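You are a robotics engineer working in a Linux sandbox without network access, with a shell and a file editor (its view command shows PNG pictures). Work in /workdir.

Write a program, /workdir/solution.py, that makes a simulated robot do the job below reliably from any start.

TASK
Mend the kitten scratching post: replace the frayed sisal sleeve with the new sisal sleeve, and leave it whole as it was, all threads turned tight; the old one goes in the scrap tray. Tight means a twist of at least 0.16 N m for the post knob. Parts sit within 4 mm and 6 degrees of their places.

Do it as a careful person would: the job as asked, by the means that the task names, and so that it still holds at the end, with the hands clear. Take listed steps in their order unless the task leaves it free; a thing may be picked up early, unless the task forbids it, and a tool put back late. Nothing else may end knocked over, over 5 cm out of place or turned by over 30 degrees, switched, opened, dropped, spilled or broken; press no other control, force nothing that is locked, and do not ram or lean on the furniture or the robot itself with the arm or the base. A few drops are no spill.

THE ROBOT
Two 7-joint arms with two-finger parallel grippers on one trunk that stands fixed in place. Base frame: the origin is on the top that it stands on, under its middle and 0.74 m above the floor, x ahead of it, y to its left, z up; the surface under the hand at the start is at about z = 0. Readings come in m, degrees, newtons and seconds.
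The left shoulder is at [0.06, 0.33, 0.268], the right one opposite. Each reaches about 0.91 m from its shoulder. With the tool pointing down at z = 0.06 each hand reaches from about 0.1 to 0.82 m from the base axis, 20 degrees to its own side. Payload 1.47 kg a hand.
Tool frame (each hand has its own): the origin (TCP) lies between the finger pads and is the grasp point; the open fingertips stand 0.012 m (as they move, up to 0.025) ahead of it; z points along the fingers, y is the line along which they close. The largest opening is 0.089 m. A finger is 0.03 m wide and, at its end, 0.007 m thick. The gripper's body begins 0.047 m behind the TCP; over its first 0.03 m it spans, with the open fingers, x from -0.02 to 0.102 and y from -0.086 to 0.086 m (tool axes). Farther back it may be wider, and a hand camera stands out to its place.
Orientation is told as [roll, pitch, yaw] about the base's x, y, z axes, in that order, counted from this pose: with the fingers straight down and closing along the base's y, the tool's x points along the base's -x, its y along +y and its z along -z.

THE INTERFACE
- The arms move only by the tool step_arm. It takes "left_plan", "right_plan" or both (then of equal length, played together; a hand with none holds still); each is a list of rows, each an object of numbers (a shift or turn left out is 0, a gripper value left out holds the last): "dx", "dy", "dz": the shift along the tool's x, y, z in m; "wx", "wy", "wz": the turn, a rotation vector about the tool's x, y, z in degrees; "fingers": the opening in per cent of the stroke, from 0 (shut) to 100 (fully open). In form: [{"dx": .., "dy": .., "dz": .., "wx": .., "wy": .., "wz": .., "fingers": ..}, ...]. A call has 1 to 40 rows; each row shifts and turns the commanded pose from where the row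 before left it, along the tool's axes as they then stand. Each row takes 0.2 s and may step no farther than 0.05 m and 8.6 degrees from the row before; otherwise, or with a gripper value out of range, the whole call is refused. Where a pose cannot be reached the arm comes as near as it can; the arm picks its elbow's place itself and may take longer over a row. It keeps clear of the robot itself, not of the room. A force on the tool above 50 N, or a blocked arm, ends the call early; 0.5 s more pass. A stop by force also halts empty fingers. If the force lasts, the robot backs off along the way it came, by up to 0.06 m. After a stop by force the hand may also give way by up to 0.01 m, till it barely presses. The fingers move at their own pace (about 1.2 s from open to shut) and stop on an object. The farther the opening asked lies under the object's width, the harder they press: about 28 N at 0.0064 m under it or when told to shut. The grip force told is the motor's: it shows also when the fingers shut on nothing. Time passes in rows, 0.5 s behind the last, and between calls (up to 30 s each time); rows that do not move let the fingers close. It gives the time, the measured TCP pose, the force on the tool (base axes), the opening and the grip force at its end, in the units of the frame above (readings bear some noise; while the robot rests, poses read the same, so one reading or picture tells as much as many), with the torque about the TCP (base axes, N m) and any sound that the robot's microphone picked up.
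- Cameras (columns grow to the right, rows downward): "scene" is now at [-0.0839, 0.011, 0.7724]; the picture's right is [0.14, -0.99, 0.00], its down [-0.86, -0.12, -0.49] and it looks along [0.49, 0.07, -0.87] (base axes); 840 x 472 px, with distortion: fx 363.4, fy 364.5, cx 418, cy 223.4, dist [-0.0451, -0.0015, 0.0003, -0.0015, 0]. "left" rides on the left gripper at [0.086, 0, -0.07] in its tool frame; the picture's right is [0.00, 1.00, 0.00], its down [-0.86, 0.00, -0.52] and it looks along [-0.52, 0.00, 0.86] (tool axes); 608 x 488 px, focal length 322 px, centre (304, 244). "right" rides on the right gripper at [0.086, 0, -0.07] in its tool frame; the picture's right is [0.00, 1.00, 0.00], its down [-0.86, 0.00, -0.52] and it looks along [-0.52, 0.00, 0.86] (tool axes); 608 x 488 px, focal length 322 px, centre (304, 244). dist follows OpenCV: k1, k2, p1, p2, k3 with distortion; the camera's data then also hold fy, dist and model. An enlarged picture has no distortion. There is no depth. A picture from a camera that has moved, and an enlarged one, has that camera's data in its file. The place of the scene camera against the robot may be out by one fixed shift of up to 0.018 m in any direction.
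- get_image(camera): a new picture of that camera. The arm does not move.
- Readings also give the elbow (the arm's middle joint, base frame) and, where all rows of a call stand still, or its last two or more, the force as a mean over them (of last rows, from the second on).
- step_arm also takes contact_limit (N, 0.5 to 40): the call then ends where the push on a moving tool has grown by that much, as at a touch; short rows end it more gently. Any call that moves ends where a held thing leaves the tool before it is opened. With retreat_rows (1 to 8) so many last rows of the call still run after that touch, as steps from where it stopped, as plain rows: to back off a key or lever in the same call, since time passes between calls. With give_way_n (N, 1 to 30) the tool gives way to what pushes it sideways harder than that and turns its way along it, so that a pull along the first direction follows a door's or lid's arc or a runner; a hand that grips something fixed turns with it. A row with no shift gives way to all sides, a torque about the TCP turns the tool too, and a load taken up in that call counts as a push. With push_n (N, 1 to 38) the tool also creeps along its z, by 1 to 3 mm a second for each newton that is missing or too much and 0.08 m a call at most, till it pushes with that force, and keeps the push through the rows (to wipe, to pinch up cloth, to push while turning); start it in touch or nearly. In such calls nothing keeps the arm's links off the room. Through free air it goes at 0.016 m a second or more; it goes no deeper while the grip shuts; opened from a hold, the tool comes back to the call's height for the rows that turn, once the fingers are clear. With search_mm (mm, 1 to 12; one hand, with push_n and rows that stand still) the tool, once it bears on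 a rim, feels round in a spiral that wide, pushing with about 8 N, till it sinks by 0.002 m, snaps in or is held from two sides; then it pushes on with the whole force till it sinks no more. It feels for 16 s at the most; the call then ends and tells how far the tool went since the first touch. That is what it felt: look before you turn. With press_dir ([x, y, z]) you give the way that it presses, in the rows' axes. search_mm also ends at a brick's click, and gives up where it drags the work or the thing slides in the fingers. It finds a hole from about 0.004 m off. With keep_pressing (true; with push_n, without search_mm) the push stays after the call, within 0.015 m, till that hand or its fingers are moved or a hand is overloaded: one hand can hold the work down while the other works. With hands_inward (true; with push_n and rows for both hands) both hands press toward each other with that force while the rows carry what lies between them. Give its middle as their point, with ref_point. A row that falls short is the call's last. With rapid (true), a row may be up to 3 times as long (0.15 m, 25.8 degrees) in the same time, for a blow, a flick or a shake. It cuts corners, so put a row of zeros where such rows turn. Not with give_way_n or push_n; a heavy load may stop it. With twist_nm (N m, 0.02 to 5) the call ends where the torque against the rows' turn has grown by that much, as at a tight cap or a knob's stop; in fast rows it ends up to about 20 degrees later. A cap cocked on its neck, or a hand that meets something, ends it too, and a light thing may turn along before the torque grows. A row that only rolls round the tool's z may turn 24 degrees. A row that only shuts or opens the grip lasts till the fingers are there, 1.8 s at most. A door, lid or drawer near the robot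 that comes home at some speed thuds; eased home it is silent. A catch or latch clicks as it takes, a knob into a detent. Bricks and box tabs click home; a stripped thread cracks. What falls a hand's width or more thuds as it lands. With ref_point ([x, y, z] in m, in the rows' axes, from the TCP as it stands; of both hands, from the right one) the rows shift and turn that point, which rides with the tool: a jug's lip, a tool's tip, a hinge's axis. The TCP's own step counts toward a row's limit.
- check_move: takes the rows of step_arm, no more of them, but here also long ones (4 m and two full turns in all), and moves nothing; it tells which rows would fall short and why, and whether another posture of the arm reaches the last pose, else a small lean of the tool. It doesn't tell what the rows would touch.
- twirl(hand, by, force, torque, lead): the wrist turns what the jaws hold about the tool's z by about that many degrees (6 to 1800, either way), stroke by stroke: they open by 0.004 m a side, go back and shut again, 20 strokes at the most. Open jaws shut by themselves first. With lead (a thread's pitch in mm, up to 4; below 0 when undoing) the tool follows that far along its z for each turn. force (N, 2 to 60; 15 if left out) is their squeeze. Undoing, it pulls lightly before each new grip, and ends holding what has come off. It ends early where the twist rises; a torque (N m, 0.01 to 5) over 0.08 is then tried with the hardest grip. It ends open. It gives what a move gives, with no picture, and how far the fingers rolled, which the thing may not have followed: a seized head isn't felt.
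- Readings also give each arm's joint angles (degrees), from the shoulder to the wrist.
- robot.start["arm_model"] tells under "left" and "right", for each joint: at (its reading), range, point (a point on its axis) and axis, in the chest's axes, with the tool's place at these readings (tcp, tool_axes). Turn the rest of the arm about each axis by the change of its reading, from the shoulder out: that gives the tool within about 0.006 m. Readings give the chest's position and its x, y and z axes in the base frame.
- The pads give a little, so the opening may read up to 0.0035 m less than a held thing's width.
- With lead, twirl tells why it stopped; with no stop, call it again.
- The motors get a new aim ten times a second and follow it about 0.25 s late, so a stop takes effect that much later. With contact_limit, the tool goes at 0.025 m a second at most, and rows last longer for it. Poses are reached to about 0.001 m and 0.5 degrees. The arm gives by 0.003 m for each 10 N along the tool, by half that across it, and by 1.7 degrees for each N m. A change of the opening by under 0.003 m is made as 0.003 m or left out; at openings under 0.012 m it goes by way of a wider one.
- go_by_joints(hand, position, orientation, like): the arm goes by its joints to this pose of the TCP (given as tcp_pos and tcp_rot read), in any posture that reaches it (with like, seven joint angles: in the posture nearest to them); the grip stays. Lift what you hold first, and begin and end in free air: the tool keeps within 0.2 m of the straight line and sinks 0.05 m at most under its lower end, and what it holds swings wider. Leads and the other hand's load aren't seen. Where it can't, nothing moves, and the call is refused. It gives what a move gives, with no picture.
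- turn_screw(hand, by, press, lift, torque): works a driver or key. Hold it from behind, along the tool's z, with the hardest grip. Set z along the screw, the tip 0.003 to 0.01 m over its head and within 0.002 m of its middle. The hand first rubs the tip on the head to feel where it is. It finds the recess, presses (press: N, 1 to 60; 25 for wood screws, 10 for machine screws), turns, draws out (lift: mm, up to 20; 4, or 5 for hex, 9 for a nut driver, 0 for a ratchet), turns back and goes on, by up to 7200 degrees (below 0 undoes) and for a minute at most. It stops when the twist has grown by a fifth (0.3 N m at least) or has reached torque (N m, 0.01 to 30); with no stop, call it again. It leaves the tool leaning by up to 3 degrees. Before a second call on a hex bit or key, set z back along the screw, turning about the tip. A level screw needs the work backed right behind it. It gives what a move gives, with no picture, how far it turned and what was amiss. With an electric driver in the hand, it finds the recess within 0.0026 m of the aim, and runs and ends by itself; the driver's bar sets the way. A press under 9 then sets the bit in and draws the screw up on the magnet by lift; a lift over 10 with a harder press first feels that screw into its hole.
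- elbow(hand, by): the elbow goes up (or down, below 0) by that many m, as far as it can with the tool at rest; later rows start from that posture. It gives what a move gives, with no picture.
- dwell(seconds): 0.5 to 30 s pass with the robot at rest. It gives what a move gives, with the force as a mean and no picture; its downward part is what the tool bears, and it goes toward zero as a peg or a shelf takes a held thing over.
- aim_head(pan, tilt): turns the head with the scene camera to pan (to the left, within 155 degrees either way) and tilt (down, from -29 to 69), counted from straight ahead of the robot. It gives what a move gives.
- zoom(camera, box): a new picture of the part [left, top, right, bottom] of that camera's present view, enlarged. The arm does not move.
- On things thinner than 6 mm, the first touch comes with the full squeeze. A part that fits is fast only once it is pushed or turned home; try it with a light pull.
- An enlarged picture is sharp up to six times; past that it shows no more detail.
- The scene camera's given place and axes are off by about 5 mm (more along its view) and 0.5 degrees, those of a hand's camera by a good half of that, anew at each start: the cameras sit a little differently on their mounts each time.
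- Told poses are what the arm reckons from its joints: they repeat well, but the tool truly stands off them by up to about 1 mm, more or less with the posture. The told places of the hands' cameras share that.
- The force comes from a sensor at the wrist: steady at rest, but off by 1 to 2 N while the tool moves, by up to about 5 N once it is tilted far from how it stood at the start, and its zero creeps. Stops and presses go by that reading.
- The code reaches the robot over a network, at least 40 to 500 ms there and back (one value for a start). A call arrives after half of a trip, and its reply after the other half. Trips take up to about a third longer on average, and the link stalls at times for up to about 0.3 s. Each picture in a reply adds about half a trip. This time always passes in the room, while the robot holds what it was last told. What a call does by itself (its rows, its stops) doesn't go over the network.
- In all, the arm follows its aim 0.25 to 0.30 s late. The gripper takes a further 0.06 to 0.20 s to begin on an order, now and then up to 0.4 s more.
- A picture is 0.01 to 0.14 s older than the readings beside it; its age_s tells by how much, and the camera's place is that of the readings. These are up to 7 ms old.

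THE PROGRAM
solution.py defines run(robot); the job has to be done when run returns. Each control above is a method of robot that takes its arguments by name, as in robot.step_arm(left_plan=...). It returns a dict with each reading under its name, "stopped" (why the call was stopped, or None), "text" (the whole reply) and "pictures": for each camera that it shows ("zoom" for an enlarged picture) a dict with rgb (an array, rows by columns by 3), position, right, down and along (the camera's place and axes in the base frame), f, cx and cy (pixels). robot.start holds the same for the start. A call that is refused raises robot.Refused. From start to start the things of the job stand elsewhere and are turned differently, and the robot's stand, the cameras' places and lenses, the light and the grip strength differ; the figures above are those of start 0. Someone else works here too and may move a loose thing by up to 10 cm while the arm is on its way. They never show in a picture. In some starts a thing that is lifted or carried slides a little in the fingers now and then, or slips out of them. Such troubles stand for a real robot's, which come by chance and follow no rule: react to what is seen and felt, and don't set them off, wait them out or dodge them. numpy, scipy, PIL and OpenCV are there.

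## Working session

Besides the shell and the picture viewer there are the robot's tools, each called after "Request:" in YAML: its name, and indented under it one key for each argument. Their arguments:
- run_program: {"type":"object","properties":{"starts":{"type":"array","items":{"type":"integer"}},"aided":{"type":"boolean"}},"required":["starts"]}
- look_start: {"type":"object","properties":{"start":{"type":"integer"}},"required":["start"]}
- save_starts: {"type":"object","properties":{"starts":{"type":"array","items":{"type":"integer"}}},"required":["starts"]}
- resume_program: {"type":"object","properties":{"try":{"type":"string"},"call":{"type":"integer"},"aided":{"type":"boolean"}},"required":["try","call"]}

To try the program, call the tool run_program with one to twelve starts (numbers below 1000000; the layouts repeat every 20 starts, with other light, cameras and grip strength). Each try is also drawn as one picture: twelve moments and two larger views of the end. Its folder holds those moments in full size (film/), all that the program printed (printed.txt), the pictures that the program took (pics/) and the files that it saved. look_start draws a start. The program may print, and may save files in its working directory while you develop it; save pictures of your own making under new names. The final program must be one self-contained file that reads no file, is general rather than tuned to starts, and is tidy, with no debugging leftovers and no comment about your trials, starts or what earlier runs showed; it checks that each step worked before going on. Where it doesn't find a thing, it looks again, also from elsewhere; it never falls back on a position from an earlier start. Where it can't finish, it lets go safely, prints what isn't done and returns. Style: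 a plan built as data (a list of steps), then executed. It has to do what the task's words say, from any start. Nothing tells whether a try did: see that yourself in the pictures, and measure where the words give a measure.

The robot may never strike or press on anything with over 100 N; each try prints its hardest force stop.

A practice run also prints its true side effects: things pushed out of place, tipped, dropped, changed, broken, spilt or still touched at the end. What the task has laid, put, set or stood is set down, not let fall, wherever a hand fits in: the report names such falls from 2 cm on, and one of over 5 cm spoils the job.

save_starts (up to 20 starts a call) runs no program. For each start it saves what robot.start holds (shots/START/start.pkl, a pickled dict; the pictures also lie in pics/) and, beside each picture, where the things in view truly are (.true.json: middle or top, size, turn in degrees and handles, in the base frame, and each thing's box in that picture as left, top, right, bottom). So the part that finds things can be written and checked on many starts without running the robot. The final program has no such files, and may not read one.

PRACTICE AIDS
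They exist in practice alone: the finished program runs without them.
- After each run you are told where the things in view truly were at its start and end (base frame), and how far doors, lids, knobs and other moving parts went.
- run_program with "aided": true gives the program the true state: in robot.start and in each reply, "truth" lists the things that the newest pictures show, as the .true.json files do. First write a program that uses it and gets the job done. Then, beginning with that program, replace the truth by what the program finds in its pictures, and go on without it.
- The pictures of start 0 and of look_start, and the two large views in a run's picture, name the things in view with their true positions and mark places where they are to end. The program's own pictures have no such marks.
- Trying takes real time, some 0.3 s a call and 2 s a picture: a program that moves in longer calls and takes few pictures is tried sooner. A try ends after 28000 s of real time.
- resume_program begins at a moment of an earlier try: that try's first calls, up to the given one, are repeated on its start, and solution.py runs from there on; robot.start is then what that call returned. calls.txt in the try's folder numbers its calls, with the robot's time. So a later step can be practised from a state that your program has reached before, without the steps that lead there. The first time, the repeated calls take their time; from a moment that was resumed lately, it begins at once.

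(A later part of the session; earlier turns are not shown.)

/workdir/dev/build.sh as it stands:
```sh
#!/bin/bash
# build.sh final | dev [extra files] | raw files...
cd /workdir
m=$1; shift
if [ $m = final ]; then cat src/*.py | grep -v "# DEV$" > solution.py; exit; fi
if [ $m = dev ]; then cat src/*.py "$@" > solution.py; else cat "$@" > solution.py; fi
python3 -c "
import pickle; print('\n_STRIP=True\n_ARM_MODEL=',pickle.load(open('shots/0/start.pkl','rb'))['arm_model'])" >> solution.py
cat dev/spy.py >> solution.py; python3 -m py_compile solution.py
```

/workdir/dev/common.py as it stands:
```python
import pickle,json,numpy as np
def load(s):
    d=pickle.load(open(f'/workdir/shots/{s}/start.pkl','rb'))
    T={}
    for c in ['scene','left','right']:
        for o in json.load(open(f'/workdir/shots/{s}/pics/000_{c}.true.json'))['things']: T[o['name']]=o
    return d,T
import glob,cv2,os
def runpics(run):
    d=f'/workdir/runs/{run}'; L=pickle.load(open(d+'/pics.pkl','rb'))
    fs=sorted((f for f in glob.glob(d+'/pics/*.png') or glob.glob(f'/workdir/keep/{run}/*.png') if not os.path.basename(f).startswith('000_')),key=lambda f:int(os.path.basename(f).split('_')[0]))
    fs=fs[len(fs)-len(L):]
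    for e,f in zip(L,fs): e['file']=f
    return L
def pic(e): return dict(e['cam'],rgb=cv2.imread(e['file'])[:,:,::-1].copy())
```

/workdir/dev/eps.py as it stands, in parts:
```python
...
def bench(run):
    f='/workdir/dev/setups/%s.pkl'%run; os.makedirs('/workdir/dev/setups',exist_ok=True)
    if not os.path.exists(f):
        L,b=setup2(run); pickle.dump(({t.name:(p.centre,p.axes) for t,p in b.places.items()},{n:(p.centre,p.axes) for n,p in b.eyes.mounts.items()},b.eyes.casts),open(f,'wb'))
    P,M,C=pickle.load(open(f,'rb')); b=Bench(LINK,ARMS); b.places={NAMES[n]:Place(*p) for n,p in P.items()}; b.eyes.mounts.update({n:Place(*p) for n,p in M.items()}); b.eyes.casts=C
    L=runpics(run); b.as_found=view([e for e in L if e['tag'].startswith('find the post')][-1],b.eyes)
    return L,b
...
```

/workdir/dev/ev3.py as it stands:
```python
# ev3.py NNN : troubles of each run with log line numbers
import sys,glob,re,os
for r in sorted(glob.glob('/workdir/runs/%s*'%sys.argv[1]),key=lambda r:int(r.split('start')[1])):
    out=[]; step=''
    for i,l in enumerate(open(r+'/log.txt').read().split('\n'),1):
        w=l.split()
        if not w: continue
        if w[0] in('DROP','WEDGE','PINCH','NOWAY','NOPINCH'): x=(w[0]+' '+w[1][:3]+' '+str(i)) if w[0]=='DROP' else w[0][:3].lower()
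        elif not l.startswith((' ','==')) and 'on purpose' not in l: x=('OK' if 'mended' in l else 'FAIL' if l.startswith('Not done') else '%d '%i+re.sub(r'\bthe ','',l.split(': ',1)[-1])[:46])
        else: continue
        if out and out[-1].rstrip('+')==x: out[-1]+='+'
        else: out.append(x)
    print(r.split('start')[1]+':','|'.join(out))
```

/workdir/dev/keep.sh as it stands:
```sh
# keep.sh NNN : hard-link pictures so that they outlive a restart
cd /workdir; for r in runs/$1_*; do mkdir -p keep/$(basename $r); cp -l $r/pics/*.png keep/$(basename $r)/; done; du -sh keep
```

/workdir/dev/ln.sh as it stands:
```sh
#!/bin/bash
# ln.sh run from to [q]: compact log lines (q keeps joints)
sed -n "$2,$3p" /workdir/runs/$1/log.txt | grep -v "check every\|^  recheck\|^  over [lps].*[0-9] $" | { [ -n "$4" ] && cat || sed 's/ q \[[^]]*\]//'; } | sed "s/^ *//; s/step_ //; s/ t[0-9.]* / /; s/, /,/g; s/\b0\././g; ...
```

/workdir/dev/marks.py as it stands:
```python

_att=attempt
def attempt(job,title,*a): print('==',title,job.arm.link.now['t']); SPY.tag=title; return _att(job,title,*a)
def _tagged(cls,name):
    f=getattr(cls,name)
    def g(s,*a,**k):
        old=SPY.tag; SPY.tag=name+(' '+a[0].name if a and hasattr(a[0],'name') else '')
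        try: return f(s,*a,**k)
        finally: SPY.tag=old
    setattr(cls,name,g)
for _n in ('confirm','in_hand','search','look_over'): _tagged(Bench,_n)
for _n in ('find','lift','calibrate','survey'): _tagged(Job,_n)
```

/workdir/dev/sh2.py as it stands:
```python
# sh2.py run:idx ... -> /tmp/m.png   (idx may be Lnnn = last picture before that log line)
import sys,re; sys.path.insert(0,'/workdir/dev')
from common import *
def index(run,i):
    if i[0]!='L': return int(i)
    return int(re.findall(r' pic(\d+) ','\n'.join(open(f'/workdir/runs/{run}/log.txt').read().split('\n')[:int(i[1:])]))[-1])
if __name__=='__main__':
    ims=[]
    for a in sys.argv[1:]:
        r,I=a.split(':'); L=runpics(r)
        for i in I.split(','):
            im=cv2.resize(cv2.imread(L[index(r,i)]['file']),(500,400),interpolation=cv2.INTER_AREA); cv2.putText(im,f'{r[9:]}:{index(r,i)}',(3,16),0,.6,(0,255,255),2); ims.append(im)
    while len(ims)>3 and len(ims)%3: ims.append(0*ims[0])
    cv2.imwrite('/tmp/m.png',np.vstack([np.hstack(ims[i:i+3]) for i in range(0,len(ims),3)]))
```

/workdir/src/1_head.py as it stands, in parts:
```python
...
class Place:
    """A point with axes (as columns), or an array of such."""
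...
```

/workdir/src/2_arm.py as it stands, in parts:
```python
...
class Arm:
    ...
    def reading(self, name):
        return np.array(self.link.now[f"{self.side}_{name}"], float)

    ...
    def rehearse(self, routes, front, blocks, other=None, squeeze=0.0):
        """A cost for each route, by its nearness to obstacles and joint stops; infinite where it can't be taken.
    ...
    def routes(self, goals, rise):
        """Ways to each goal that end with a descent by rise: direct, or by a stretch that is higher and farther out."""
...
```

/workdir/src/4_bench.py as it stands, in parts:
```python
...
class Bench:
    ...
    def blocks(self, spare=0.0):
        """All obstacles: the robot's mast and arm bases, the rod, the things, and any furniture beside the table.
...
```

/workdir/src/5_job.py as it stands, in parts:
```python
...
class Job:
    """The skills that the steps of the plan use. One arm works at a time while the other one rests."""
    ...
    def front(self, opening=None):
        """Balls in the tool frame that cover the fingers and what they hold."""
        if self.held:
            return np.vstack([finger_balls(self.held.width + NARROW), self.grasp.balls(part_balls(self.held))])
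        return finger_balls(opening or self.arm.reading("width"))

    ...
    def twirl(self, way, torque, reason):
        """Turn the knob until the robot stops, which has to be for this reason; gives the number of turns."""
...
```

Request:
run_program:
  starts: [112,113,114,115,116,117,118,119,120,121,122,123]

```text
start 112: the program ran to its end; ended at 989 s after 279 calls; force stops 0; side effects: none; picture: runs/031_start112/film.png
truly, at the start (base frame, m): new sisal sleeve middle [0.228, 0.211, 0.085], turned -40.0 degrees; oak ring middle [0.29, 0.07, 0.19], turned -90.0 degrees; grooming brush ring middle [0.29, 0.07, 0.213], turned -90.0 degrees; toy arm middle [0.29, 0.07, 0.248], turned -90.0 degrees; post knob middle [0.29, 0.07, 0.257], turned -90.0 degrees; frayed sisal sleeve middle [0.29, 0.07, 0.107], turned -90.0 degrees; scrap tray inside top [0.29, -0.128, 0.014], turned -90.0 degrees; kitten post foot middle [0.29, 0.07, 0.133], turned -90.0 degrees
truly, at the end (base frame, m): new sisal sleeve middle [0.291, 0.07, 0.107], turned -6.0 degrees; oak ring middle [0.291, 0.069, 0.19], turned -24.0 degrees; grooming brush ring middle [0.291, 0.069, 0.213], turned 99.0 degrees; toy arm middle [0.29, 0.069, 0.248], turned -90.0 degrees; post knob middle [0.29, 0.07, 0.257], turned -90.0 degrees; frayed sisal sleeve middle [0.29, -0.129, 0.04], turned -91.0 degrees; scrap tray inside top [0.29, -0.128, 0.014], turned -90.0 degrees
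The scratching post is mended.

start 113: the program ran to its end; ended at 1056 s after 283 calls; force stops 0; side effects: none; picture: runs/031_start113/film.png
truly, at the start (base frame, m): new sisal sleeve middle [0.22, 0.257, 0.085], turned -110.0 degrees; oak ring middle [0.29, 0.07, 0.19], turned -90.0 degrees; grooming brush ring middle [0.29, 0.07, 0.213], turned -90.0 degrees; toy arm middle [0.29, 0.07, 0.248], turned -90.0 degrees; post knob middle [0.29, 0.07, 0.257], turned -90.0 degrees; frayed sisal sleeve middle [0.29, 0.07, 0.107], turned -90.0 degrees; scrap tray inside top [0.29, -0.128, 0.014], turned -90.0 degrees
truly, at the end (base frame, m): new sisal sleeve middle [0.29, 0.07, 0.107], turned -72.0 degrees; oak ring middle [0.29, 0.07, 0.19], turned 93.0 degrees; grooming brush ring middle [0.289, 0.07, 0.213], turned -150.0 degrees; toy arm middle [0.291, 0.07, 0.248], turned -90.0 degrees; post knob middle [0.29, 0.07, 0.257], turned -106.0 degrees; frayed sisal sleeve middle [0.29, -0.129, 0.04], turned -90.0 degrees; scrap tray inside top [0.29, -0.128, 0.014], turned -90.0 degrees
The scratching post is mended.

start 114: the program ran to its end; ended at 1016 s after 285 calls; force stops 0; side effects: none; picture: runs/031_start114/film.png
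truly, at the start (base frame, m): new sisal sleeve middle [0.313, 0.162, 0.085], turned -73.0 degrees; oak ring middle [0.29, 0.02, 0.19], turned -90.0 degrees; grooming brush ring middle [0.29, 0.02, 0.213], turned -90.0 degrees; toy arm middle [0.29, 0.02, 0.248], turned -90.0 degrees; post knob middle [0.29, 0.02, 0.257], turned -90.0 degrees; frayed sisal sleeve middle [0.29, 0.02, 0.107], turned -90.0 degrees; scrap tray inside top [0.29, -0.178, 0.014], turned -90.0 degrees
truly, at the end (base frame, m): new sisal sleeve middle [0.291, 0.02, 0.107], turned -69.0 degrees; oak ring middle [0.29, 0.019, 0.19], turned -42.0 degrees; grooming brush ring middle [0.29, 0.02, 0.213], turned -20.0 degrees; toy arm middle [0.291, 0.02, 0.248], turned -90.0 degrees; post knob middle [0.29, 0.02, 0.257], turned -117.0 degrees; frayed sisal sleeve middle [0.293, -0.179, 0.04], turned 91.0 degrees; scrap tray inside top [0.29, -0.178, 0.014], turned -90.0 degrees
The scratching post is mended.

start 115: the program ran to its end; ended at 1161 s after 337 calls; force stops 0; side effects: none; picture: runs/031_start115/film.png
truly, at the start (base frame, m): new sisal sleeve middle [0.322, 0.21, 0.085], turned -43.0 degrees; oak ring middle [0.29, 0.02, 0.19], turned -90.0 degrees; grooming brush ring middle [0.29, 0.02, 0.213], turned -90.0 degrees; toy arm middle [0.29, 0.02, 0.248], turned -90.0 degrees; post knob middle [0.29, 0.02, 0.257], turned -90.0 degrees; frayed sisal sleeve middle [0.29, 0.02, 0.107], turned -90.0 degrees; scrap tray inside top [0.29, -0.178, 0.014], turned -90.0 degrees; scratching post leaflet middle [0.601, -0.05, 0.133], turned -95.0 degrees
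truly, at the end (base frame, m): new sisal sleeve middle [0.29, 0.021, 0.107], turned -1.0 degrees; oak ring middle [0.29, 0.02, 0.19], turned -88.0 degrees; grooming brush ring middle [0.291, 0.02, 0.213], turned 129.0 degrees; toy arm middle [0.291, 0.02, 0.248], turned -90.0 degrees; post knob middle [0.29, 0.02, 0.257], turned 63.0 degrees; frayed sisal sleeve middle [0.292, -0.178, 0.04], turned -90.0 degrees; scrap tray inside top [0.29, -0.178, 0.014], turned -90.0 degrees
put the toy arm back: the toy arm sits askew
The scratching post is mended.

start 116: the program ran to its end; ended at 1626 s after 393 calls; force stops 0; side effects: none; picture: runs/031_start116/film.png
truly, at the start (base frame, m): new sisal sleeve middle [0.229, 0.301, 0.085], turned 41.0 degrees; oak ring middle [0.29, 0.12, 0.19], turned -90.0 degrees; grooming brush ring middle [0.29, 0.12, 0.213], turned -90.0 degrees; toy arm middle [0.29, 0.12, 0.248], turned -90.0 degrees; post knob middle [0.29, 0.12, 0.257], turned -90.0 degrees; frayed sisal sleeve middle [0.29, 0.12, 0.107], turned -90.0 degrees; scrap tray inside top [0.29, -0.078, 0.014], turned -90.0 degrees
truly, at the end (base frame, m): new sisal sleeve middle [0.29, 0.125, 0.107], turned 79.0 degrees; oak ring middle [0.29, 0.125, 0.19], turned 22.0 degrees; grooming brush ring middle [0.29, 0.125, 0.213], turned -112.0 degrees; toy arm middle [0.291, 0.125, 0.248], turned -90.0 degrees; post knob middle [0.29, 0.124, 0.257], turned -119.0 degrees; frayed sisal sleeve middle [0.292, -0.079, 0.04], turned 90.0 degrees; scrap tray inside top [0.29, -0.078, 0.014], turned -90.0 degrees
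lay the toy arm aside: the left arm stopped in row 11 (left hand): the arm was blocked (forearm on something outside); the commanded pose is now the measured one
screw the post knob on tight: the toy arm has turned with the post knob
The scratching post is mended.

start 117: the program ran to its end; ended at 1111 s after 293 calls; force stops 0; side effects: none; picture: runs/031_start117/film.png
truly, at the start (base frame, m): new sisal sleeve middle [0.276, 0.215, 0.085], turned -43.0 degrees; oak ring middle [0.29, 0.07, 0.19], turned -90.0 degrees; grooming brush ring middle [0.29, 0.07, 0.213], turned -90.0 degrees; toy arm middle [0.29, 0.07, 0.248], turned -90.0 degrees; post knob middle [0.29, 0.07, 0.257], turned -90.0 degrees; frayed sisal sleeve middle [0.29, 0.07, 0.107], turned -90.0 degrees; scrap tray inside top [0.29, -0.128, 0.014], turned -90.0 degrees
truly, at the end (base frame, m): new sisal sleeve middle [0.29, 0.07, 0.107], turned -7.0 degrees; oak ring middle [0.29, 0.07, 0.19], turned 61.0 degrees; grooming brush ring middle [0.29, 0.07, 0.213], turned -45.0 degrees; toy arm middle [0.291, 0.07, 0.248], turned -90.0 degrees; post knob middle [0.29, 0.07, 0.257], turned -100.0 degrees; frayed sisal sleeve middle [0.291, -0.128, 0.04], turned 90.0 degrees; scrap tray inside top [0.29, -0.128, 0.014], turned -90.0 degrees
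The scratching post is mended.

start 118: the program ran to its end; ended at 1070 s after 292 calls; force stops 0; side effects: none; picture: runs/031_start118/film.png
truly, at the start (base frame, m): new sisal sleeve middle [0.25, 0.217, 0.085], turned 65.0 degrees; oak ring middle [0.29, 0.07, 0.19], turned -90.0 degrees; grooming brush ring middle [0.29, 0.07, 0.213], turned -90.0 degrees; toy arm middle [0.29, 0.07, 0.248], turned -90.0 degrees; post knob middle [0.29, 0.07, 0.257], turned -90.0 degrees; frayed sisal sleeve middle [0.29, 0.07, 0.107], turned -90.0 degrees; scrap tray inside top [0.29, -0.128, 0.014], turned -90.0 degrees; kitten post foot middle [0.29, 0.07, 0.133], turned -90.0 degrees; scrap tray middle [0.29, -0.128, 0.026], turned -90.0 degrees; mending board middle [0.29, 0.07, 0.005], turned -90.0 degrees; scratching post leaflet middle [0.595, 0.174, 0.133], turned -98.0 degrees
truly, at the end (base frame, m): new sisal sleeve middle [0.29, 0.069, 0.107], turned 95.0 degrees; oak ring middle [0.29, 0.069, 0.19], turned -56.0 degrees; grooming brush ring middle [0.291, 0.069, 0.213], turned 64.0 degrees; toy arm middle [0.291, 0.07, 0.248], turned -90.0 degrees; post knob middle [0.29, 0.07, 0.257], turned 92.0 degrees; frayed sisal sleeve middle [0.292, -0.129, 0.04], turned 90.0 degrees; scrap tray inside top [0.29, -0.128, 0.014], turned -90.0 degrees
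The scratching post is mended.

start 119: the program ran to its end; ended at 1061 s after 286 calls; force stops 0; side effects: none; picture: runs/031_start119/film.png
truly, at the start (base frame, m): new sisal sleeve middle [0.334, 0.324, 0.085], turned -17.0 degrees; oak ring middle [0.29, 0.07, 0.19], turned -90.0 degrees; grooming brush ring middle [0.29, 0.07, 0.213], turned -90.0 degrees; toy arm middle [0.29, 0.07, 0.248], turned -90.0 degrees; post knob middle [0.29, 0.07, 0.257], turned -90.0 degrees; frayed sisal sleeve middle [0.29, 0.07, 0.107], turned -90.0 degrees; scrap tray inside top [0.29, -0.128, 0.014], turned -90.0 degrees; kitten post foot middle [0.29, 0.07, 0.133], turned -90.0 degrees
truly, at the end (base frame, m): new sisal sleeve middle [0.29, 0.07, 0.107], turned 56.0 degrees; oak ring middle [0.29, 0.069, 0.19], turned 165.0 degrees; grooming brush ring middle [0.29, 0.07, 0.213], turned 50.0 degrees; toy arm middle [0.291, 0.07, 0.248], turned -90.0 degrees; post knob middle [0.29, 0.07, 0.257], turned 48.0 degrees; frayed sisal sleeve middle [0.29, -0.129, 0.04], turned 91.0 degrees; scrap tray inside top [0.29, -0.128, 0.014], turned -90.0 degrees
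The scratching post is mended.

start 120: the program ran to its end; ended at 1347 s after 366 calls; force stops 0; side effects: none; picture: runs/031_start120/film.png
truly, at the start (base frame, m): new sisal sleeve middle [0.214, 0.248, 0.085], turned -9.0 degrees; oak ring middle [0.29, 0.07, 0.19], turned -90.0 degrees; grooming brush ring middle [0.29, 0.07, 0.213], turned -90.0 degrees; toy arm middle [0.29, 0.07, 0.248], turned -90.0 degrees; post knob middle [0.29, 0.07, 0.257], turned -90.0 degrees; frayed sisal sleeve middle [0.29, 0.07, 0.107], turned -90.0 degrees; scrap tray inside top [0.29, -0.128, 0.014], turned -90.0 degrees; scratching post leaflet middle [0.562, 0.068, 0.133], turned -81.0 degrees; scrap tray middle [0.29, -0.128, 0.026], turned -90.0 degrees
truly, at the end (base frame, m): new sisal sleeve middle [0.29, 0.07, 0.107], turned 66.0 degrees; oak ring middle [0.291, 0.069, 0.19], turned 90.0 degrees; grooming brush ring middle [0.291, 0.07, 0.213], turned 17.0 degrees; toy arm middle [0.291, 0.07, 0.248], turned -90.0 degrees; post knob middle [0.29, 0.07, 0.257], turned 92.0 degrees; frayed sisal sleeve middle [0.296, -0.138, 0.04], turned -88.0 degrees; scrap tray inside top [0.29, -0.128, 0.014], turned -90.0 degrees
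lay the frayed sleeve in the scrap tray: the frayed sleeve is out of line with the tray
lay the frayed sleeve in the scrap tray: the part has left the fingers
The scratching post is mended.

start 121: the program ran to its end; ended at 991 s after 278 calls; force stops 0; side effects: none; picture: runs/031_start121/film.png
truly, at the start (base frame, m): new sisal sleeve middle [0.248, 0.255, 0.085], turned 156.0 degrees; oak ring middle [0.29, 0.07, 0.19], turned -90.0 degrees; grooming brush ring middle [0.29, 0.07, 0.213], turned -90.0 degrees; toy arm middle [0.29, 0.07, 0.248], turned -90.0 degrees; post knob middle [0.29, 0.07, 0.257], turned -90.0 degrees; frayed sisal sleeve middle [0.29, 0.07, 0.107], turned -90.0 degrees; scrap tray inside top [0.29, -0.128, 0.014], turned -90.0 degrees; kitten post foot middle [0.29, 0.07, 0.133], turned -90.0 degrees
truly, at the end (base frame, m): new sisal sleeve middle [0.29, 0.071, 0.107], turned -176.0 degrees; oak ring middle [0.29, 0.07, 0.19], turned -59.0 degrees; grooming brush ring middle [0.29, 0.07, 0.213], turned 95.0 degrees; toy arm middle [0.29, 0.07, 0.248], turned -90.0 degrees; post knob middle [0.29, 0.07, 0.257], turned -99.0 degrees; frayed sisal sleeve middle [0.29, -0.128, 0.04], turned -90.0 degrees; scrap tray inside top [0.29, -0.128, 0.014], turned -90.0 degrees
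The scratching post is mended.

start 122: the program ran to its end; ended at 1112 s after 316 calls; force stops 0; side effects: none; picture: runs/031_start122/film.png
truly, at the start (base frame, m): new sisal sleeve middle [0.266, 0.215, 0.085], turned 178.0 degrees; oak ring middle [0.29, 0.02, 0.19], turned -90.0 degrees; grooming brush ring middle [0.29, 0.02, 0.213], turned -90.0 degrees; toy arm middle [0.29, 0.02, 0.248], turned -90.0 degrees; post knob middle [0.29, 0.02, 0.257], turned -90.0 degrees; frayed sisal sleeve middle [0.29, 0.02, 0.107], turned -90.0 degrees; scrap tray inside top [0.29, -0.178, 0.014], turned -90.0 degrees; scratching post leaflet middle [0.56, -0.032, 0.133], turned -89.0 degrees
truly, at the end (base frame, m): new sisal sleeve middle [0.29, 0.019, 0.107], turned -146.0 degrees; oak ring middle [0.29, 0.02, 0.19], turned 24.0 degrees; grooming brush ring middle [0.291, 0.019, 0.213], turned -93.0 degrees; toy arm middle [0.291, 0.019, 0.248], turned -90.0 degrees; post knob middle [0.29, 0.02, 0.257], turned -114.0 degrees; frayed sisal sleeve middle [0.292, -0.18, 0.04], turned -90.0 degrees; scrap tray inside top [0.29, -0.178, 0.014], turned -90.0 degrees
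The scratching post is mended.

start 123: the program ran to its end; ended at 633 s after 137 calls; force stops 0; side effects: none; picture: runs/031_start123/film.png
truly, at the start (base frame, m): new sisal sleeve middle [0.219, 0.322, 0.085], turned 96.0 degrees; oak ring middle [0.24, 0.17, 0.19], turned -90.0 degrees; grooming brush ring middle [0.24, 0.17, 0.213], turned -90.0 degrees; toy arm middle [0.24, 0.17, 0.248], turned -90.0 degrees; post knob middle [0.24, 0.17, 0.257], turned -90.0 degrees; frayed sisal sleeve middle [0.24, 0.17, 0.107], turned -90.0 degrees; scrap tray inside top [0.24, -0.028, 0.014], turned -90.0 degrees; scratching post leaflet middle [0.508, 0.151, 0.133], turned -81.0 degrees; kitten post foot middle [0.24, 0.17, 0.133], turned -90.0 degrees; scrap tray middle [0.24, -0.028, 0.026], turned -90.0 degrees; mending board middle [0.24, 0.17, 0.005], turned -90.0 degrees
truly, at the end (base frame, m): new sisal sleeve middle [0.219, 0.322, 0.085], turned 96.0 degrees; oak ring middle [0.24, 0.17, 0.19], turned -90.0 degrees; grooming brush ring middle [0.24, 0.17, 0.213], turned -90.0 degrees; toy arm middle [0.24, 0.17, 0.248], turned -90.0 degrees; post knob middle [0.24, 0.17, 0.264], turned 74.0 degrees; frayed sisal sleeve middle [0.24, 0.17, 0.107], turned -90.0 degrees; scrap tray inside top [0.24, -0.028, 0.014], turned -90.0 degrees
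unscrew the post knob and lay it aside: the right arm has no clear way
unscrew the post knob and lay it aside: turning the post knob: the twist at the wrist rose to the torque asked for
unscrew the post knob and lay it aside: turning the post knob: the twist at the wrist rose to the torque asked for
unscrew the post knob and lay it aside: turning the post knob: the twist at the wrist rose to the torque asked for
unscrew the post knob and lay it aside: turning the post knob: the twist at the wrist rose to the torque asked for
unscrew the post knob and lay it aside: turning the post knob: the twist at the wrist rose to the torque asked for
unscrew the post knob and lay it aside: turning the post knob: the twist at the wrist rose to the torque asked for
Not done: unscrew the post knob and lay it aside; lay the toy arm aside; lay the brush ring aside; lay the oak ring aside; lay the frayed sleeve in the scrap tray; take what has fallen on the foot off it; put the new sleeve on; put the oak ring back; put the brush ring back; put the toy arm back; screw the post knob on tight; take the hands clear
```

```bash
cd /workdir; bash dev/keep.sh 031; ls runs/031_start123 runs/031_start123/pics | head -20 | paste -s; sed -n 45,90p runs/031_start123/calls.txt | cut -c1-200
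```

```text
2.7G	keep
runs/031_start123:	calls.txt	film	film.png	pics	printed.txt	solution.py		runs/031_start123/pics:	000_left.json	000_left.png	000_right.json	000_right.png	000_scene.json	000_scene.png	008_scene.json	008_scene.png	009_scene.json	009_scene.png	010_right.json
45 120.0 s get_image
46 138.8 s check_move
47 141.4 s step_arm
48 141.5 s get_image
49 141.7 s get_image
50 146.6 s step_arm
51 149.0 s step_arm
52 217.2 s twirl
53 280.2 s twirl
54 339.5 s twirl
55 339.6 s get_image
56 340.8 s step_arm
57 340.9 s get_image
58 355.0 s get_image
59 372.3 s step_arm
60 373.9 s step_arm
61 375.5 s step_arm
62 382.9 s step_arm
63 383.1 s check_move
64 389.7 s step_arm
65 389.8 s get_image
66 391.8 s check_move
67 398.2 s step_arm
68 398.3 s get_image
69 399.4 s check_move
70 401.8 s step_arm
71 401.9 s get_image
72 412.0 s check_move
73 414.4 s step_arm
74 414.5 s get_image
75 414.6 s get_image
76 419.4 s step_arm
77 421.8 s step_arm
78 435.1 s twirl
79 436.3 s step_arm
80 438.1 s step_arm
81 438.4 s check_move
82 444.4 s step_arm
83 445.4 s check_move
84 451.8 s step_arm
85 451.9 s get_image
86 452.1 s get_image
87 456.6 s step_arm
88 459.0 s step_arm
89 472.4 s twirl
90 473.6 s step_arm
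```

View /workdir/runs/031_start123/film.png

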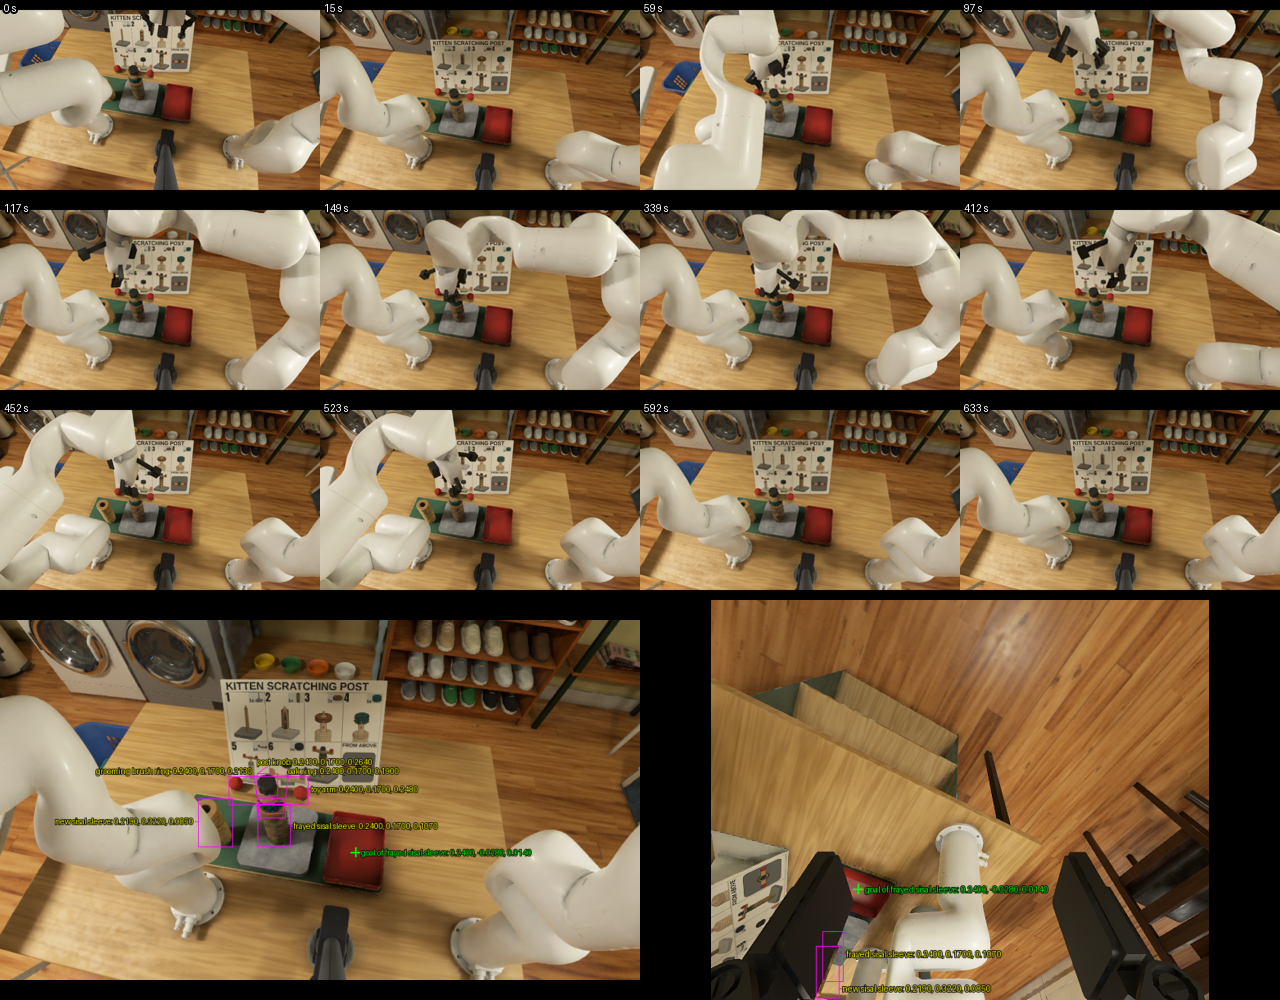

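```bash
cd /workdir && cat >> dev/marks.py <<'E'
_trv=Job.travel; _NW=[]
def _travel0(j,goals,rise=0.0,opening=None,drawbacks=0.0,spare=0.0,squeeze=0.0):
    import pickle
    d=dict(n=SPY.n,side=j.arm.side,now={a:b for a,b in j.arm.link.now.items() if a not in('pictures','truth')},aim=(j.arm.aim.centre,j.arm.aim.axes),goals=np.array(goals),rise=rise,front=j.front(opening),blocks=j.bench.blocks(spare),squeeze=squeeze,held=j.held and j.held.name)
    try: return _trv(j,goals,rise,opening,drawbacks,spare,squeeze)
    except Trouble as t: d['trouble']=str(t); _NW.append(d); pickle.dump(_NW,open('noway.pkl','wb')); raise
Job.travel=_travel0
E
bash dev/build.sh dev dev/marks.py
```

```text
(no output)
```

Request:
run_program:
  starts: [116,123,115]
  aided: true

```text
start 116: the program ran to its end; ended at 1105 s after 340 calls; force stops 0; side effects: none; picture: runs/032_start116/film.png
truly, at the start (base frame, m): new sisal sleeve middle [0.229, 0.301, 0.085], turned 41.0 degrees; oak ring middle [0.29, 0.12, 0.19], turned -90.0 degrees; grooming brush ring middle [0.29, 0.12, 0.213], turned -90.0 degrees; toy arm middle [0.29, 0.12, 0.248], turned -90.0 degrees; post knob middle [0.29, 0.12, 0.257], turned -90.0 degrees; frayed sisal sleeve middle [0.29, 0.12, 0.107], turned -90.0 degrees; scrap tray inside top [0.29, -0.078, 0.014], turned -90.0 degrees
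truly, at the end (base frame, m): new sisal sleeve middle [0.29, 0.122, 0.107], turned 68.0 degrees; oak ring middle [0.291, 0.121, 0.19], turned 41.0 degrees; grooming brush ring middle [0.291, 0.122, 0.213], turned -88.0 degrees; toy arm middle [0.291, 0.121, 0.248], turned -90.0 degrees; post knob middle [0.291, 0.122, 0.257], turned 119.0 degrees; frayed sisal sleeve middle [0.291, -0.078, 0.04], turned 90.0 degrees; scrap tray inside top [0.29, -0.078, 0.014], turned -90.0 degrees
n: the new sleeve is out of line with the post
put the oak ring back: the part has left the fingers
The scratching post is mended. real 1615 s

start 123: the program ran to its end; ended at 626 s after 137 calls; force stops 0; side effects: none; picture: runs/032_start123/film.png
truly, at the start (base frame, m): new sisal sleeve middle [0.219, 0.322, 0.085], turned 96.0 degrees; oak ring middle [0.24, 0.17, 0.19], turned -90.0 degrees; grooming brush ring middle [0.24, 0.17, 0.213], turned -90.0 degrees; toy arm middle [0.24, 0.17, 0.248], turned -90.0 degrees; post knob middle [0.24, 0.17, 0.257], turned -90.0 degrees; frayed sisal sleeve middle [0.24, 0.17, 0.107], turned -90.0 degrees; scrap tray inside top [0.24, -0.028, 0.014], turned -90.0 degrees; scratching post leaflet middle [0.508, 0.151, 0.133], turned -81.0 degrees; kitten post foot middle [0.24, 0.17, 0.133], turned -90.0 degrees; scrap tray middle [0.24, -0.028, 0.026], turned -90.0 degrees; mending board middle [0.24, 0.17, 0.005], turned -90.0 degrees
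truly, at the end (base frame, m): new sisal sleeve middle [0.219, 0.322, 0.085], turned 96.0 degrees; oak ring middle [0.24, 0.17, 0.19], turned -90.0 degrees; grooming brush ring middle [0.24, 0.17, 0.213], turned -90.0 degrees; toy arm middle [0.24, 0.17, 0.248], turned -90.0 degrees; post knob middle [0.24, 0.17, 0.264], turned 82.0 degrees; frayed sisal sleeve middle [0.24, 0.17, 0.107], turned -90.0 degrees; scrap tray inside top [0.24, -0.028, 0.014], turned -90.0 degrees
e; lay the brush ring aside; lay the oak ring aside; lay the frayed sleeve in the scrap tray; take what has fallen on the foot off real 839 s

start 115: the program ran to its end; ended at 2235 s after 442 calls; force stops 1, the hardest at 62 N; side effects: claw sleeve worn on the floor; claw sleeve worn was dropped, not set down; picture: runs/032_start115/film.png
truly, at the start (base frame, m): new sisal sleeve middle [0.322, 0.21, 0.085], turned -43.0 degrees; oak ring middle [0.29, 0.02, 0.19], turned -90.0 degrees; grooming brush ring middle [0.29, 0.02, 0.213], turned -90.0 degrees; toy arm middle [0.29, 0.02, 0.248], turned -90.0 degrees; post knob middle [0.29, 0.02, 0.257], turned -90.0 degrees; frayed sisal sleeve middle [0.29, 0.02, 0.107], turned -90.0 degrees; scrap tray inside top [0.29, -0.178, 0.014], turned -90.0 degrees; scratching post leaflet middle [0.601, -0.05, 0.133], turned -95.0 degrees
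truly, at the end (base frame, m): new sisal sleeve middle [0.322, 0.21, 0.085], turned -43.0 degrees; oak ring middle [0.29, -0.3, 0.008], turned -36.0 degrees; grooming brush ring middle [0.457, 0.0, 0.015], turned 150.0 degrees; toy arm middle [0.432, 0.135, 0.02], turned -90.0 degrees; post knob middle [0.424, -0.058, 0.014], turned 148.0 degrees; frayed sisal sleeve middle [0.489, 0.719, -0.714], turned -122.0 degrees; scrap tray inside top [0.29, -0.178, 0.014], turned -90.0 degrees
n on the foot off it; put the new sleeve on; put the oak ring back; put the brush ring back; put the toy arm back; screw the post  real 3314 s
```

```bash
cd /workdir && bash dev/keep.sh 032; python3 dev/ev3.py 032; bash dev/ln.sh 032_start123 74 135 q | grep -v "pic[0-9]" | cut -c1-150; cat > dev/nw.py <<'E'
import sys; args=sys.argv[1:]; sys.argv=['x']
exec(open('/workdir/dev/w_eps.py').read())
from collections import Counter
D=pickle.load(open('/workdir/runs/%s/noway.pkl'%args[0],'rb'))
for d in D[:int(args[1]) if args[1:] else 9]:
    LINK.now=d['now']
    for a in ARMS: a.aim=a.tool
    a,o=sorted(ARMS,key=lambda a:a.side!=d['side']); a.aim=Place(*d['aim']); print(d['n'],a.side,d['held'],a.pose,a.reading('joint angles'),d['trouble'][:60])
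    R=a.routes(d['goals'],d['rise']); c=a.rehearse(R,d['front'],d['blocks'],o,d['squeeze']); gap,mar,g0,m0,n=a.why
    bad=gap<=np.minimum(.002,g0-.002); bm=mar<=np.minimum(4,m0-1)
    print(len(R),'ok',np.isfinite(c).sum(),'front',bad.sum(0)[:n],'hand',bad.sum(0)[n:],'joints',bm.sum(0)); print((1000*g0[0]).round(),m0[0].round())
E
python3 dev/nw.py 032_start123
```

```text
2.9G	keep
115: 209 left arm stopped in row 10 (left hand): force |215 left arm fell short of its pose|280 frayed sleeve is nowhere to be seen|344 frayed sleeve is nowhere to be seen|477 frayed sleeve is nowhere to be seen|541 frayed sleeve is nowhere to be seen|605 frayed sleeve is nowhere to be seen|874 frayed sleeve is nowhere to be seen|FAIL
116: 272 new sleeve is out of line with post|356 part has left fingers|OK
123: 83 right arm has no clear way|118 turning post knob: twist at wrist rose to torq|135 turning post knob: twist at wrist rose to torq|153 turning post knob: twist at wrist rose to torq|171 turning post knob: twist at wrist rose to torq|189 turning post knob: twist at wrist rose to torq|207 turning post knob: twist at wrist rose to torq|FAIL
#53 twirl r [.2396,.1698,.2788] [.0,-.4,80.6] F [.0,.1,.0] w .0568 .0 q [12,22,69,96,-22,77,-175] fingers rolled: -900.0 strokes: 6
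T post knob [.24,.17,.263] -100.0 0
#54 twirl r [.2409,.1694,.2862] [.4,-.1,81.1] F [-.2,-.2,-.4] w .0379 28.1 q [12,24,71,94,-22,79,-175] it has come off its thread and is still held fi
T post knob [.241,.17,.269] 80.0 1
#56 r [.2399,.1689,.3076] [-.1,-.2,81.1] F [-.1,-.2,-.6] w .0379 28.0 q [12,23,71,91,-22,82,-176] 
T post knob [.24,.169,.291] 80.0 1
unscrew post knob and lay it aside: right arm has no clear way
== let go safely 330.2
T post knob [.24,.169,.29] 80.0 1
#59 r [.2399,.1696,.281] [-.1,-.2,81.2] F [-.2,.6,.6] w .0379 28.0 q [12,24,71,95,-23,78,-175] TOUCH
T post knob [.24,.17,.264] 80.0 0
#60 r [.2399,.1696,.2809] [-.1,-.2,81.2] F [.2,-.1,.0] w .068 .0 q [12,24,71,95,-23,78,-175] 
#61 r [.2401,.1695,.3161] [-.1,-.2,81.2] F [-.2,-.1,-.4] w .068 .0 q [13,23,71,89,-22,83,-176] 
#62 r [.2415,.1091,.3599] [-.3,20.2,-60.2] F [.1,.3,.1] w .068 .0 q [22,-11,33,109,26,73,-70] 
#64 r [.2484,-.6595,.4811] [.2,.0,120.0] F [.0,.0,-.2] w .068 .0 q [-39,-12,-17,87,-4,105,3] 
== unscrew post knob and lay it aside 379.2
#67 r [.2423,.2295,.3866] [-.2,19.8,-90.5] F [.2,.0,-.1] w .0888 .1 q [12,15,67,88,-10,66,-11] 
#70 r [.2391,.1096,.388] [.0,20.4,-60.1] F [.0,.4,-.2] w .0888 .1 q [-5,-18,54,104,34,81,-75] 
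search post knob .43 [.2398 .1699 .264 ] 0 -.7
#73 r [.24,.1696,.3226] [-.1,-.2,-90.8] F [.2,-.3,-.2] w .064 .1 q [17,21,65,88,-19,84,-6] 
#76 r [.2397,.1695,.3227] [-.1,-.1,-90.8] F [-.1,.1,-.3] w .064 .1 q [17,21,66,88,-19,84,-6] 
#77 r [.24,.1699,.2787] [-.1,-.2,-90.8] F [.1,-.1,.0] w .064 .0 q [16,21,65,95,-19,77,-6] 
#78 twirl r [.24,.1704,.2787] [-.2,-.3,-66.2] F [.1,.0,-.2] w .0556 .1 q [14,23,68,94,-22,78,-29] twist at wrist rose to torque asked for fingers roll
T post knob [.24,.17,.264] 78.0 0
unscrew post knob and lay it aside: turning post knob: twist at wrist rose to torque asked for
== let go safely 423.4
#79 r [.24,.1704,.2787] [-.2,-.3,-66.2] F [.2,.2,-.1] w .0855 .2 q [14,23,68,94,-22,78,-29] 
#80 r [.2405,.17,.3173] [-.2,-.3,-66.2] F [.0,.4,-.3] w .0855 .1 q [16,22,68,88,-21,84,-30] 
#82 r [.3059,-.6213,.4783] [.0,.1,130.0] F [.0,.4,-.3] w .0855 .0 q [-50,-12,0,88,0,104,0] 
== unscrew post knob and lay it aside 433.4
#84 l [.2386,.1695,.3237] [.1,.1,89.2] F [.1,.1,.2] w .064 .1 q [3,-54,23,138,19,93,-73] 
#87 l [.2398,.1698,.3239] [.1,.2,89.2] F [.1,-.1,.3] w .064 .0 q [2,-54,23,138,18,93,-73] 
#88 l [.2394,.1698,.2803] [.1,.2,89.2] F [-.1,.1,.2] w .064 .0 q [3,-56,25,146,21,87,-74] 
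#89 twirl l [.2402,.1695,.28] [.0,.3,114.1] F [-.2,.1,.4] w .0556 .1 q [-2,-58,28,146,24,88,-53] twist at wrist rose to torque asked for fingers rolle
unscrew post knob and lay it aside: turning post knob: twist at wrist rose to torque asked for
57 right post knob [  0.24    0.169   0.308 441.1     0.125] [  12.4   23.    71.2   90.9  -22.    81.7 -175.8] the right arm has no clear way
1008 ok 0 front [356 366 278 146 266 291 304  92  29 381] hand [ 62  81  23  13  12  26 274  42 253 444 200  72  35] joints [   0    0    0  144    0    0 1008  108]
[ 30.  30.  46.  73.  29.  30.  45.  73.  91.  12.  99. 103. 121. 129. 128. 123.  93. 131. 143. 112. 109. 138. 138.] [161.  97. 107.  90. 155.  77.  12.  53.]
58 right post knob [  0.24    0.169   0.308 441.1     0.125] [  12.4   23.    71.2   90.9  -22.    81.7 -175.8] the right arm has no clear way
1008 ok 0 front [356 366 278 146 266 291 304  92  29 381] hand [ 62  81  23  13  12  26 274  42 253 444 200  72  35] joints [   0    0    0  144    0    0 1008  108]
[ 30.  30.  46.  73.  29.  30.  45.  73.  91.  12.  99. 103. 121. 129. 128. 123.  93. 131. 143. 112. 109. 138. 138.] [161.  97. 107.  90. 155.  77.  12.  53.]
61 right None [  0.24    0.17    0.316 441.2     0.2  ] [  13.1   23.1   71.1   89.3  -22.    83.2 -175.9] the right arm has no clear way
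12 ok 0 front [0 0 0 0 0 0 0 0 0] hand [0 0 0 0 0 0 0 0 0 0 0 0 0] joints [ 0  0  0  0  0  0 12  0]
[ 21.  21.  35.  66.  22.  22.  35.  66.  78.  94.  94. 109. 129. 128. 123. 103. 129. 152. 126. 123. 152. 142.] [160.  97. 107.  92. 155.  79.  12.  51.]
```

```bash
cd /workdir && bash dev/ln.sh 032_start115 197 226 | cut -c1-190; sed -n 197,226p runs/032_start115/log.txt | grep recheck; python3 dev/sh2.py 032_start115:L202,L207,L213; cat > /tmp/t.py <<'E'
def wrap(a): return (a+180)%360-180
def run(robot):
    robot.get_image(camera='scene')
    robot.twirl(hand='right',by=200,force=20,torque=.25,lead=1.25)
    robot.get_image(camera='scene')
    robot.twirl(hand='right',by=-1800,force=20,torque=.6,lead=-1.25)
    robot.get_image(camera='scene')
E
bash dev/build.sh raw /tmp/t.py
```

```text
#125 l [.29,.0218,.1576] [.2,-65.3,72.0] F [-.1,-.6,.1] w .0801 .0 
#126 l [.2901,.0215,.1577] [.3,-65.3,72.0] F [.2,-.3,.2] w .0544 27.5 
#127 pic38 l lift frayed sleeve
#128 l [.2906,.0212,.4208] [.2,-65.3,72.1] F [-.3,-.4,-1.5] w .0544 27.9 
T frayed sisal sleeve [.29,.02,.351] -90.0 0
#129 pic39 l in_hand frayed sleeve
#130 pic40 {'camera': 'scene','box': [248,18,585,354]} in_hand frayed sleeve
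slid -.20 -1.0 2.4 -45.8
#132 l [.2963,-.0542,.3436] [6.4,-35.4,46.2] F [-.1,-1.0,-.5] w .0648 26.1 force on tool passed its limit at 62 N (readings are from after stop)
T frayed sisal sleeve [.294,-.039,.31] -89.0 32
lay frayed sleeve in scrap tray: left arm force on tool passed its limit at 62 N (readings are from after stop); commanded pose is now measured one
== let go safely 543.2
T frayed sisal sleeve [.294,-.04,.31] -89.0 31
#134 l [.3126,.6242,.4654] [1.4,-.6,-130.9] F [.2,-.9,-1.9] w .0524 25.6 
T frayed sisal sleeve [.318,.63,.427] 85.0 12
let go safely: left arm fell short of its pose
== lay frayed sleeve in scrap tray 550.2
#135 pic41 s find frayed sleeve
T frayed sisal sleeve [.319,.63,.427] 85.0 12
T frayed sisal sleeve [.319,.629,.427] 85.0 12
#137 l [.2974,.0053,.3583] [-.1,20.2,-150.1] F [-.2,-.9,.3] w .0887 .0 heard: thud,thud
T frayed sisal sleeve [.489,.719,-.714] -122.0 90
T kitten post foot [.275,.034,.133] -100.0 0
#138 pic42 l find frayed sleeve
#140 l [.296,-.1142,.3596] [-.3,19.9,150.0] F [-.1,-.5,.3] w .0887 .0 
  recheck 0.34 0.56 0.6 -0.0 -1.1 | 0.0 -0.2 0.0
```

Request:
resume_program:
  try: "032_start123"
  call: 78
  aided: true

```text
start 123: the program ran to its end; ended at 466 s after 5 calls; force stops 0; side effects: claw knob is still touched; picture: runs/033_start123/film.png
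truly, at the start (base frame, m): new sisal sleeve middle [0.219, 0.322, 0.085], turned 96.0 degrees; oak ring middle [0.24, 0.17, 0.19], turned -90.0 degrees; grooming brush ring middle [0.24, 0.17, 0.213], turned -90.0 degrees; toy arm middle [0.24, 0.17, 0.248], turned -90.0 degrees; post knob middle [0.24, 0.17, 0.257], turned -90.0 degrees; frayed sisal sleeve middle [0.24, 0.17, 0.107], turned -90.0 degrees; scrap tray inside top [0.24, -0.028, 0.014], turned -90.0 degrees; scratching post leaflet middle [0.508, 0.151, 0.133], turned -81.0 degrees; kitten post foot middle [0.24, 0.17, 0.133], turned -90.0 degrees; scrap tray middle [0.24, -0.028, 0.026], turned -90.0 degrees; mending board middle [0.24, 0.17, 0.005], turned -90.0 degrees
truly, at the end (base frame, m): new sisal sleeve middle [0.219, 0.322, 0.085], turned 96.0 degrees; oak ring middle [0.24, 0.17, 0.19], turned -90.0 degrees; grooming brush ring middle [0.24, 0.17, 0.213], turned -90.0 degrees; toy arm middle [0.24, 0.17, 0.248], turned -90.0 degrees; post knob middle [0.24, 0.17, 0.269], turned -129.0 degrees; frayed sisal sleeve middle [0.24, 0.17, 0.107], turned -90.0 degrees; scrap tray inside top [0.24, -0.028, 0.014], turned -90.0 degrees; kitten post foot middle [0.24, 0.17, 0.133], turned -90.0 degrees; mending board middle [0.24, 0.17, 0.005], turned -90.0 degrees; scratching post leaflet middle [0.508, 0.151, 0.133], turned -81.0 degrees; scrap tray middle [0.24, -0.028, 0.026], turned -90.0 degrees
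 real 79 s
```

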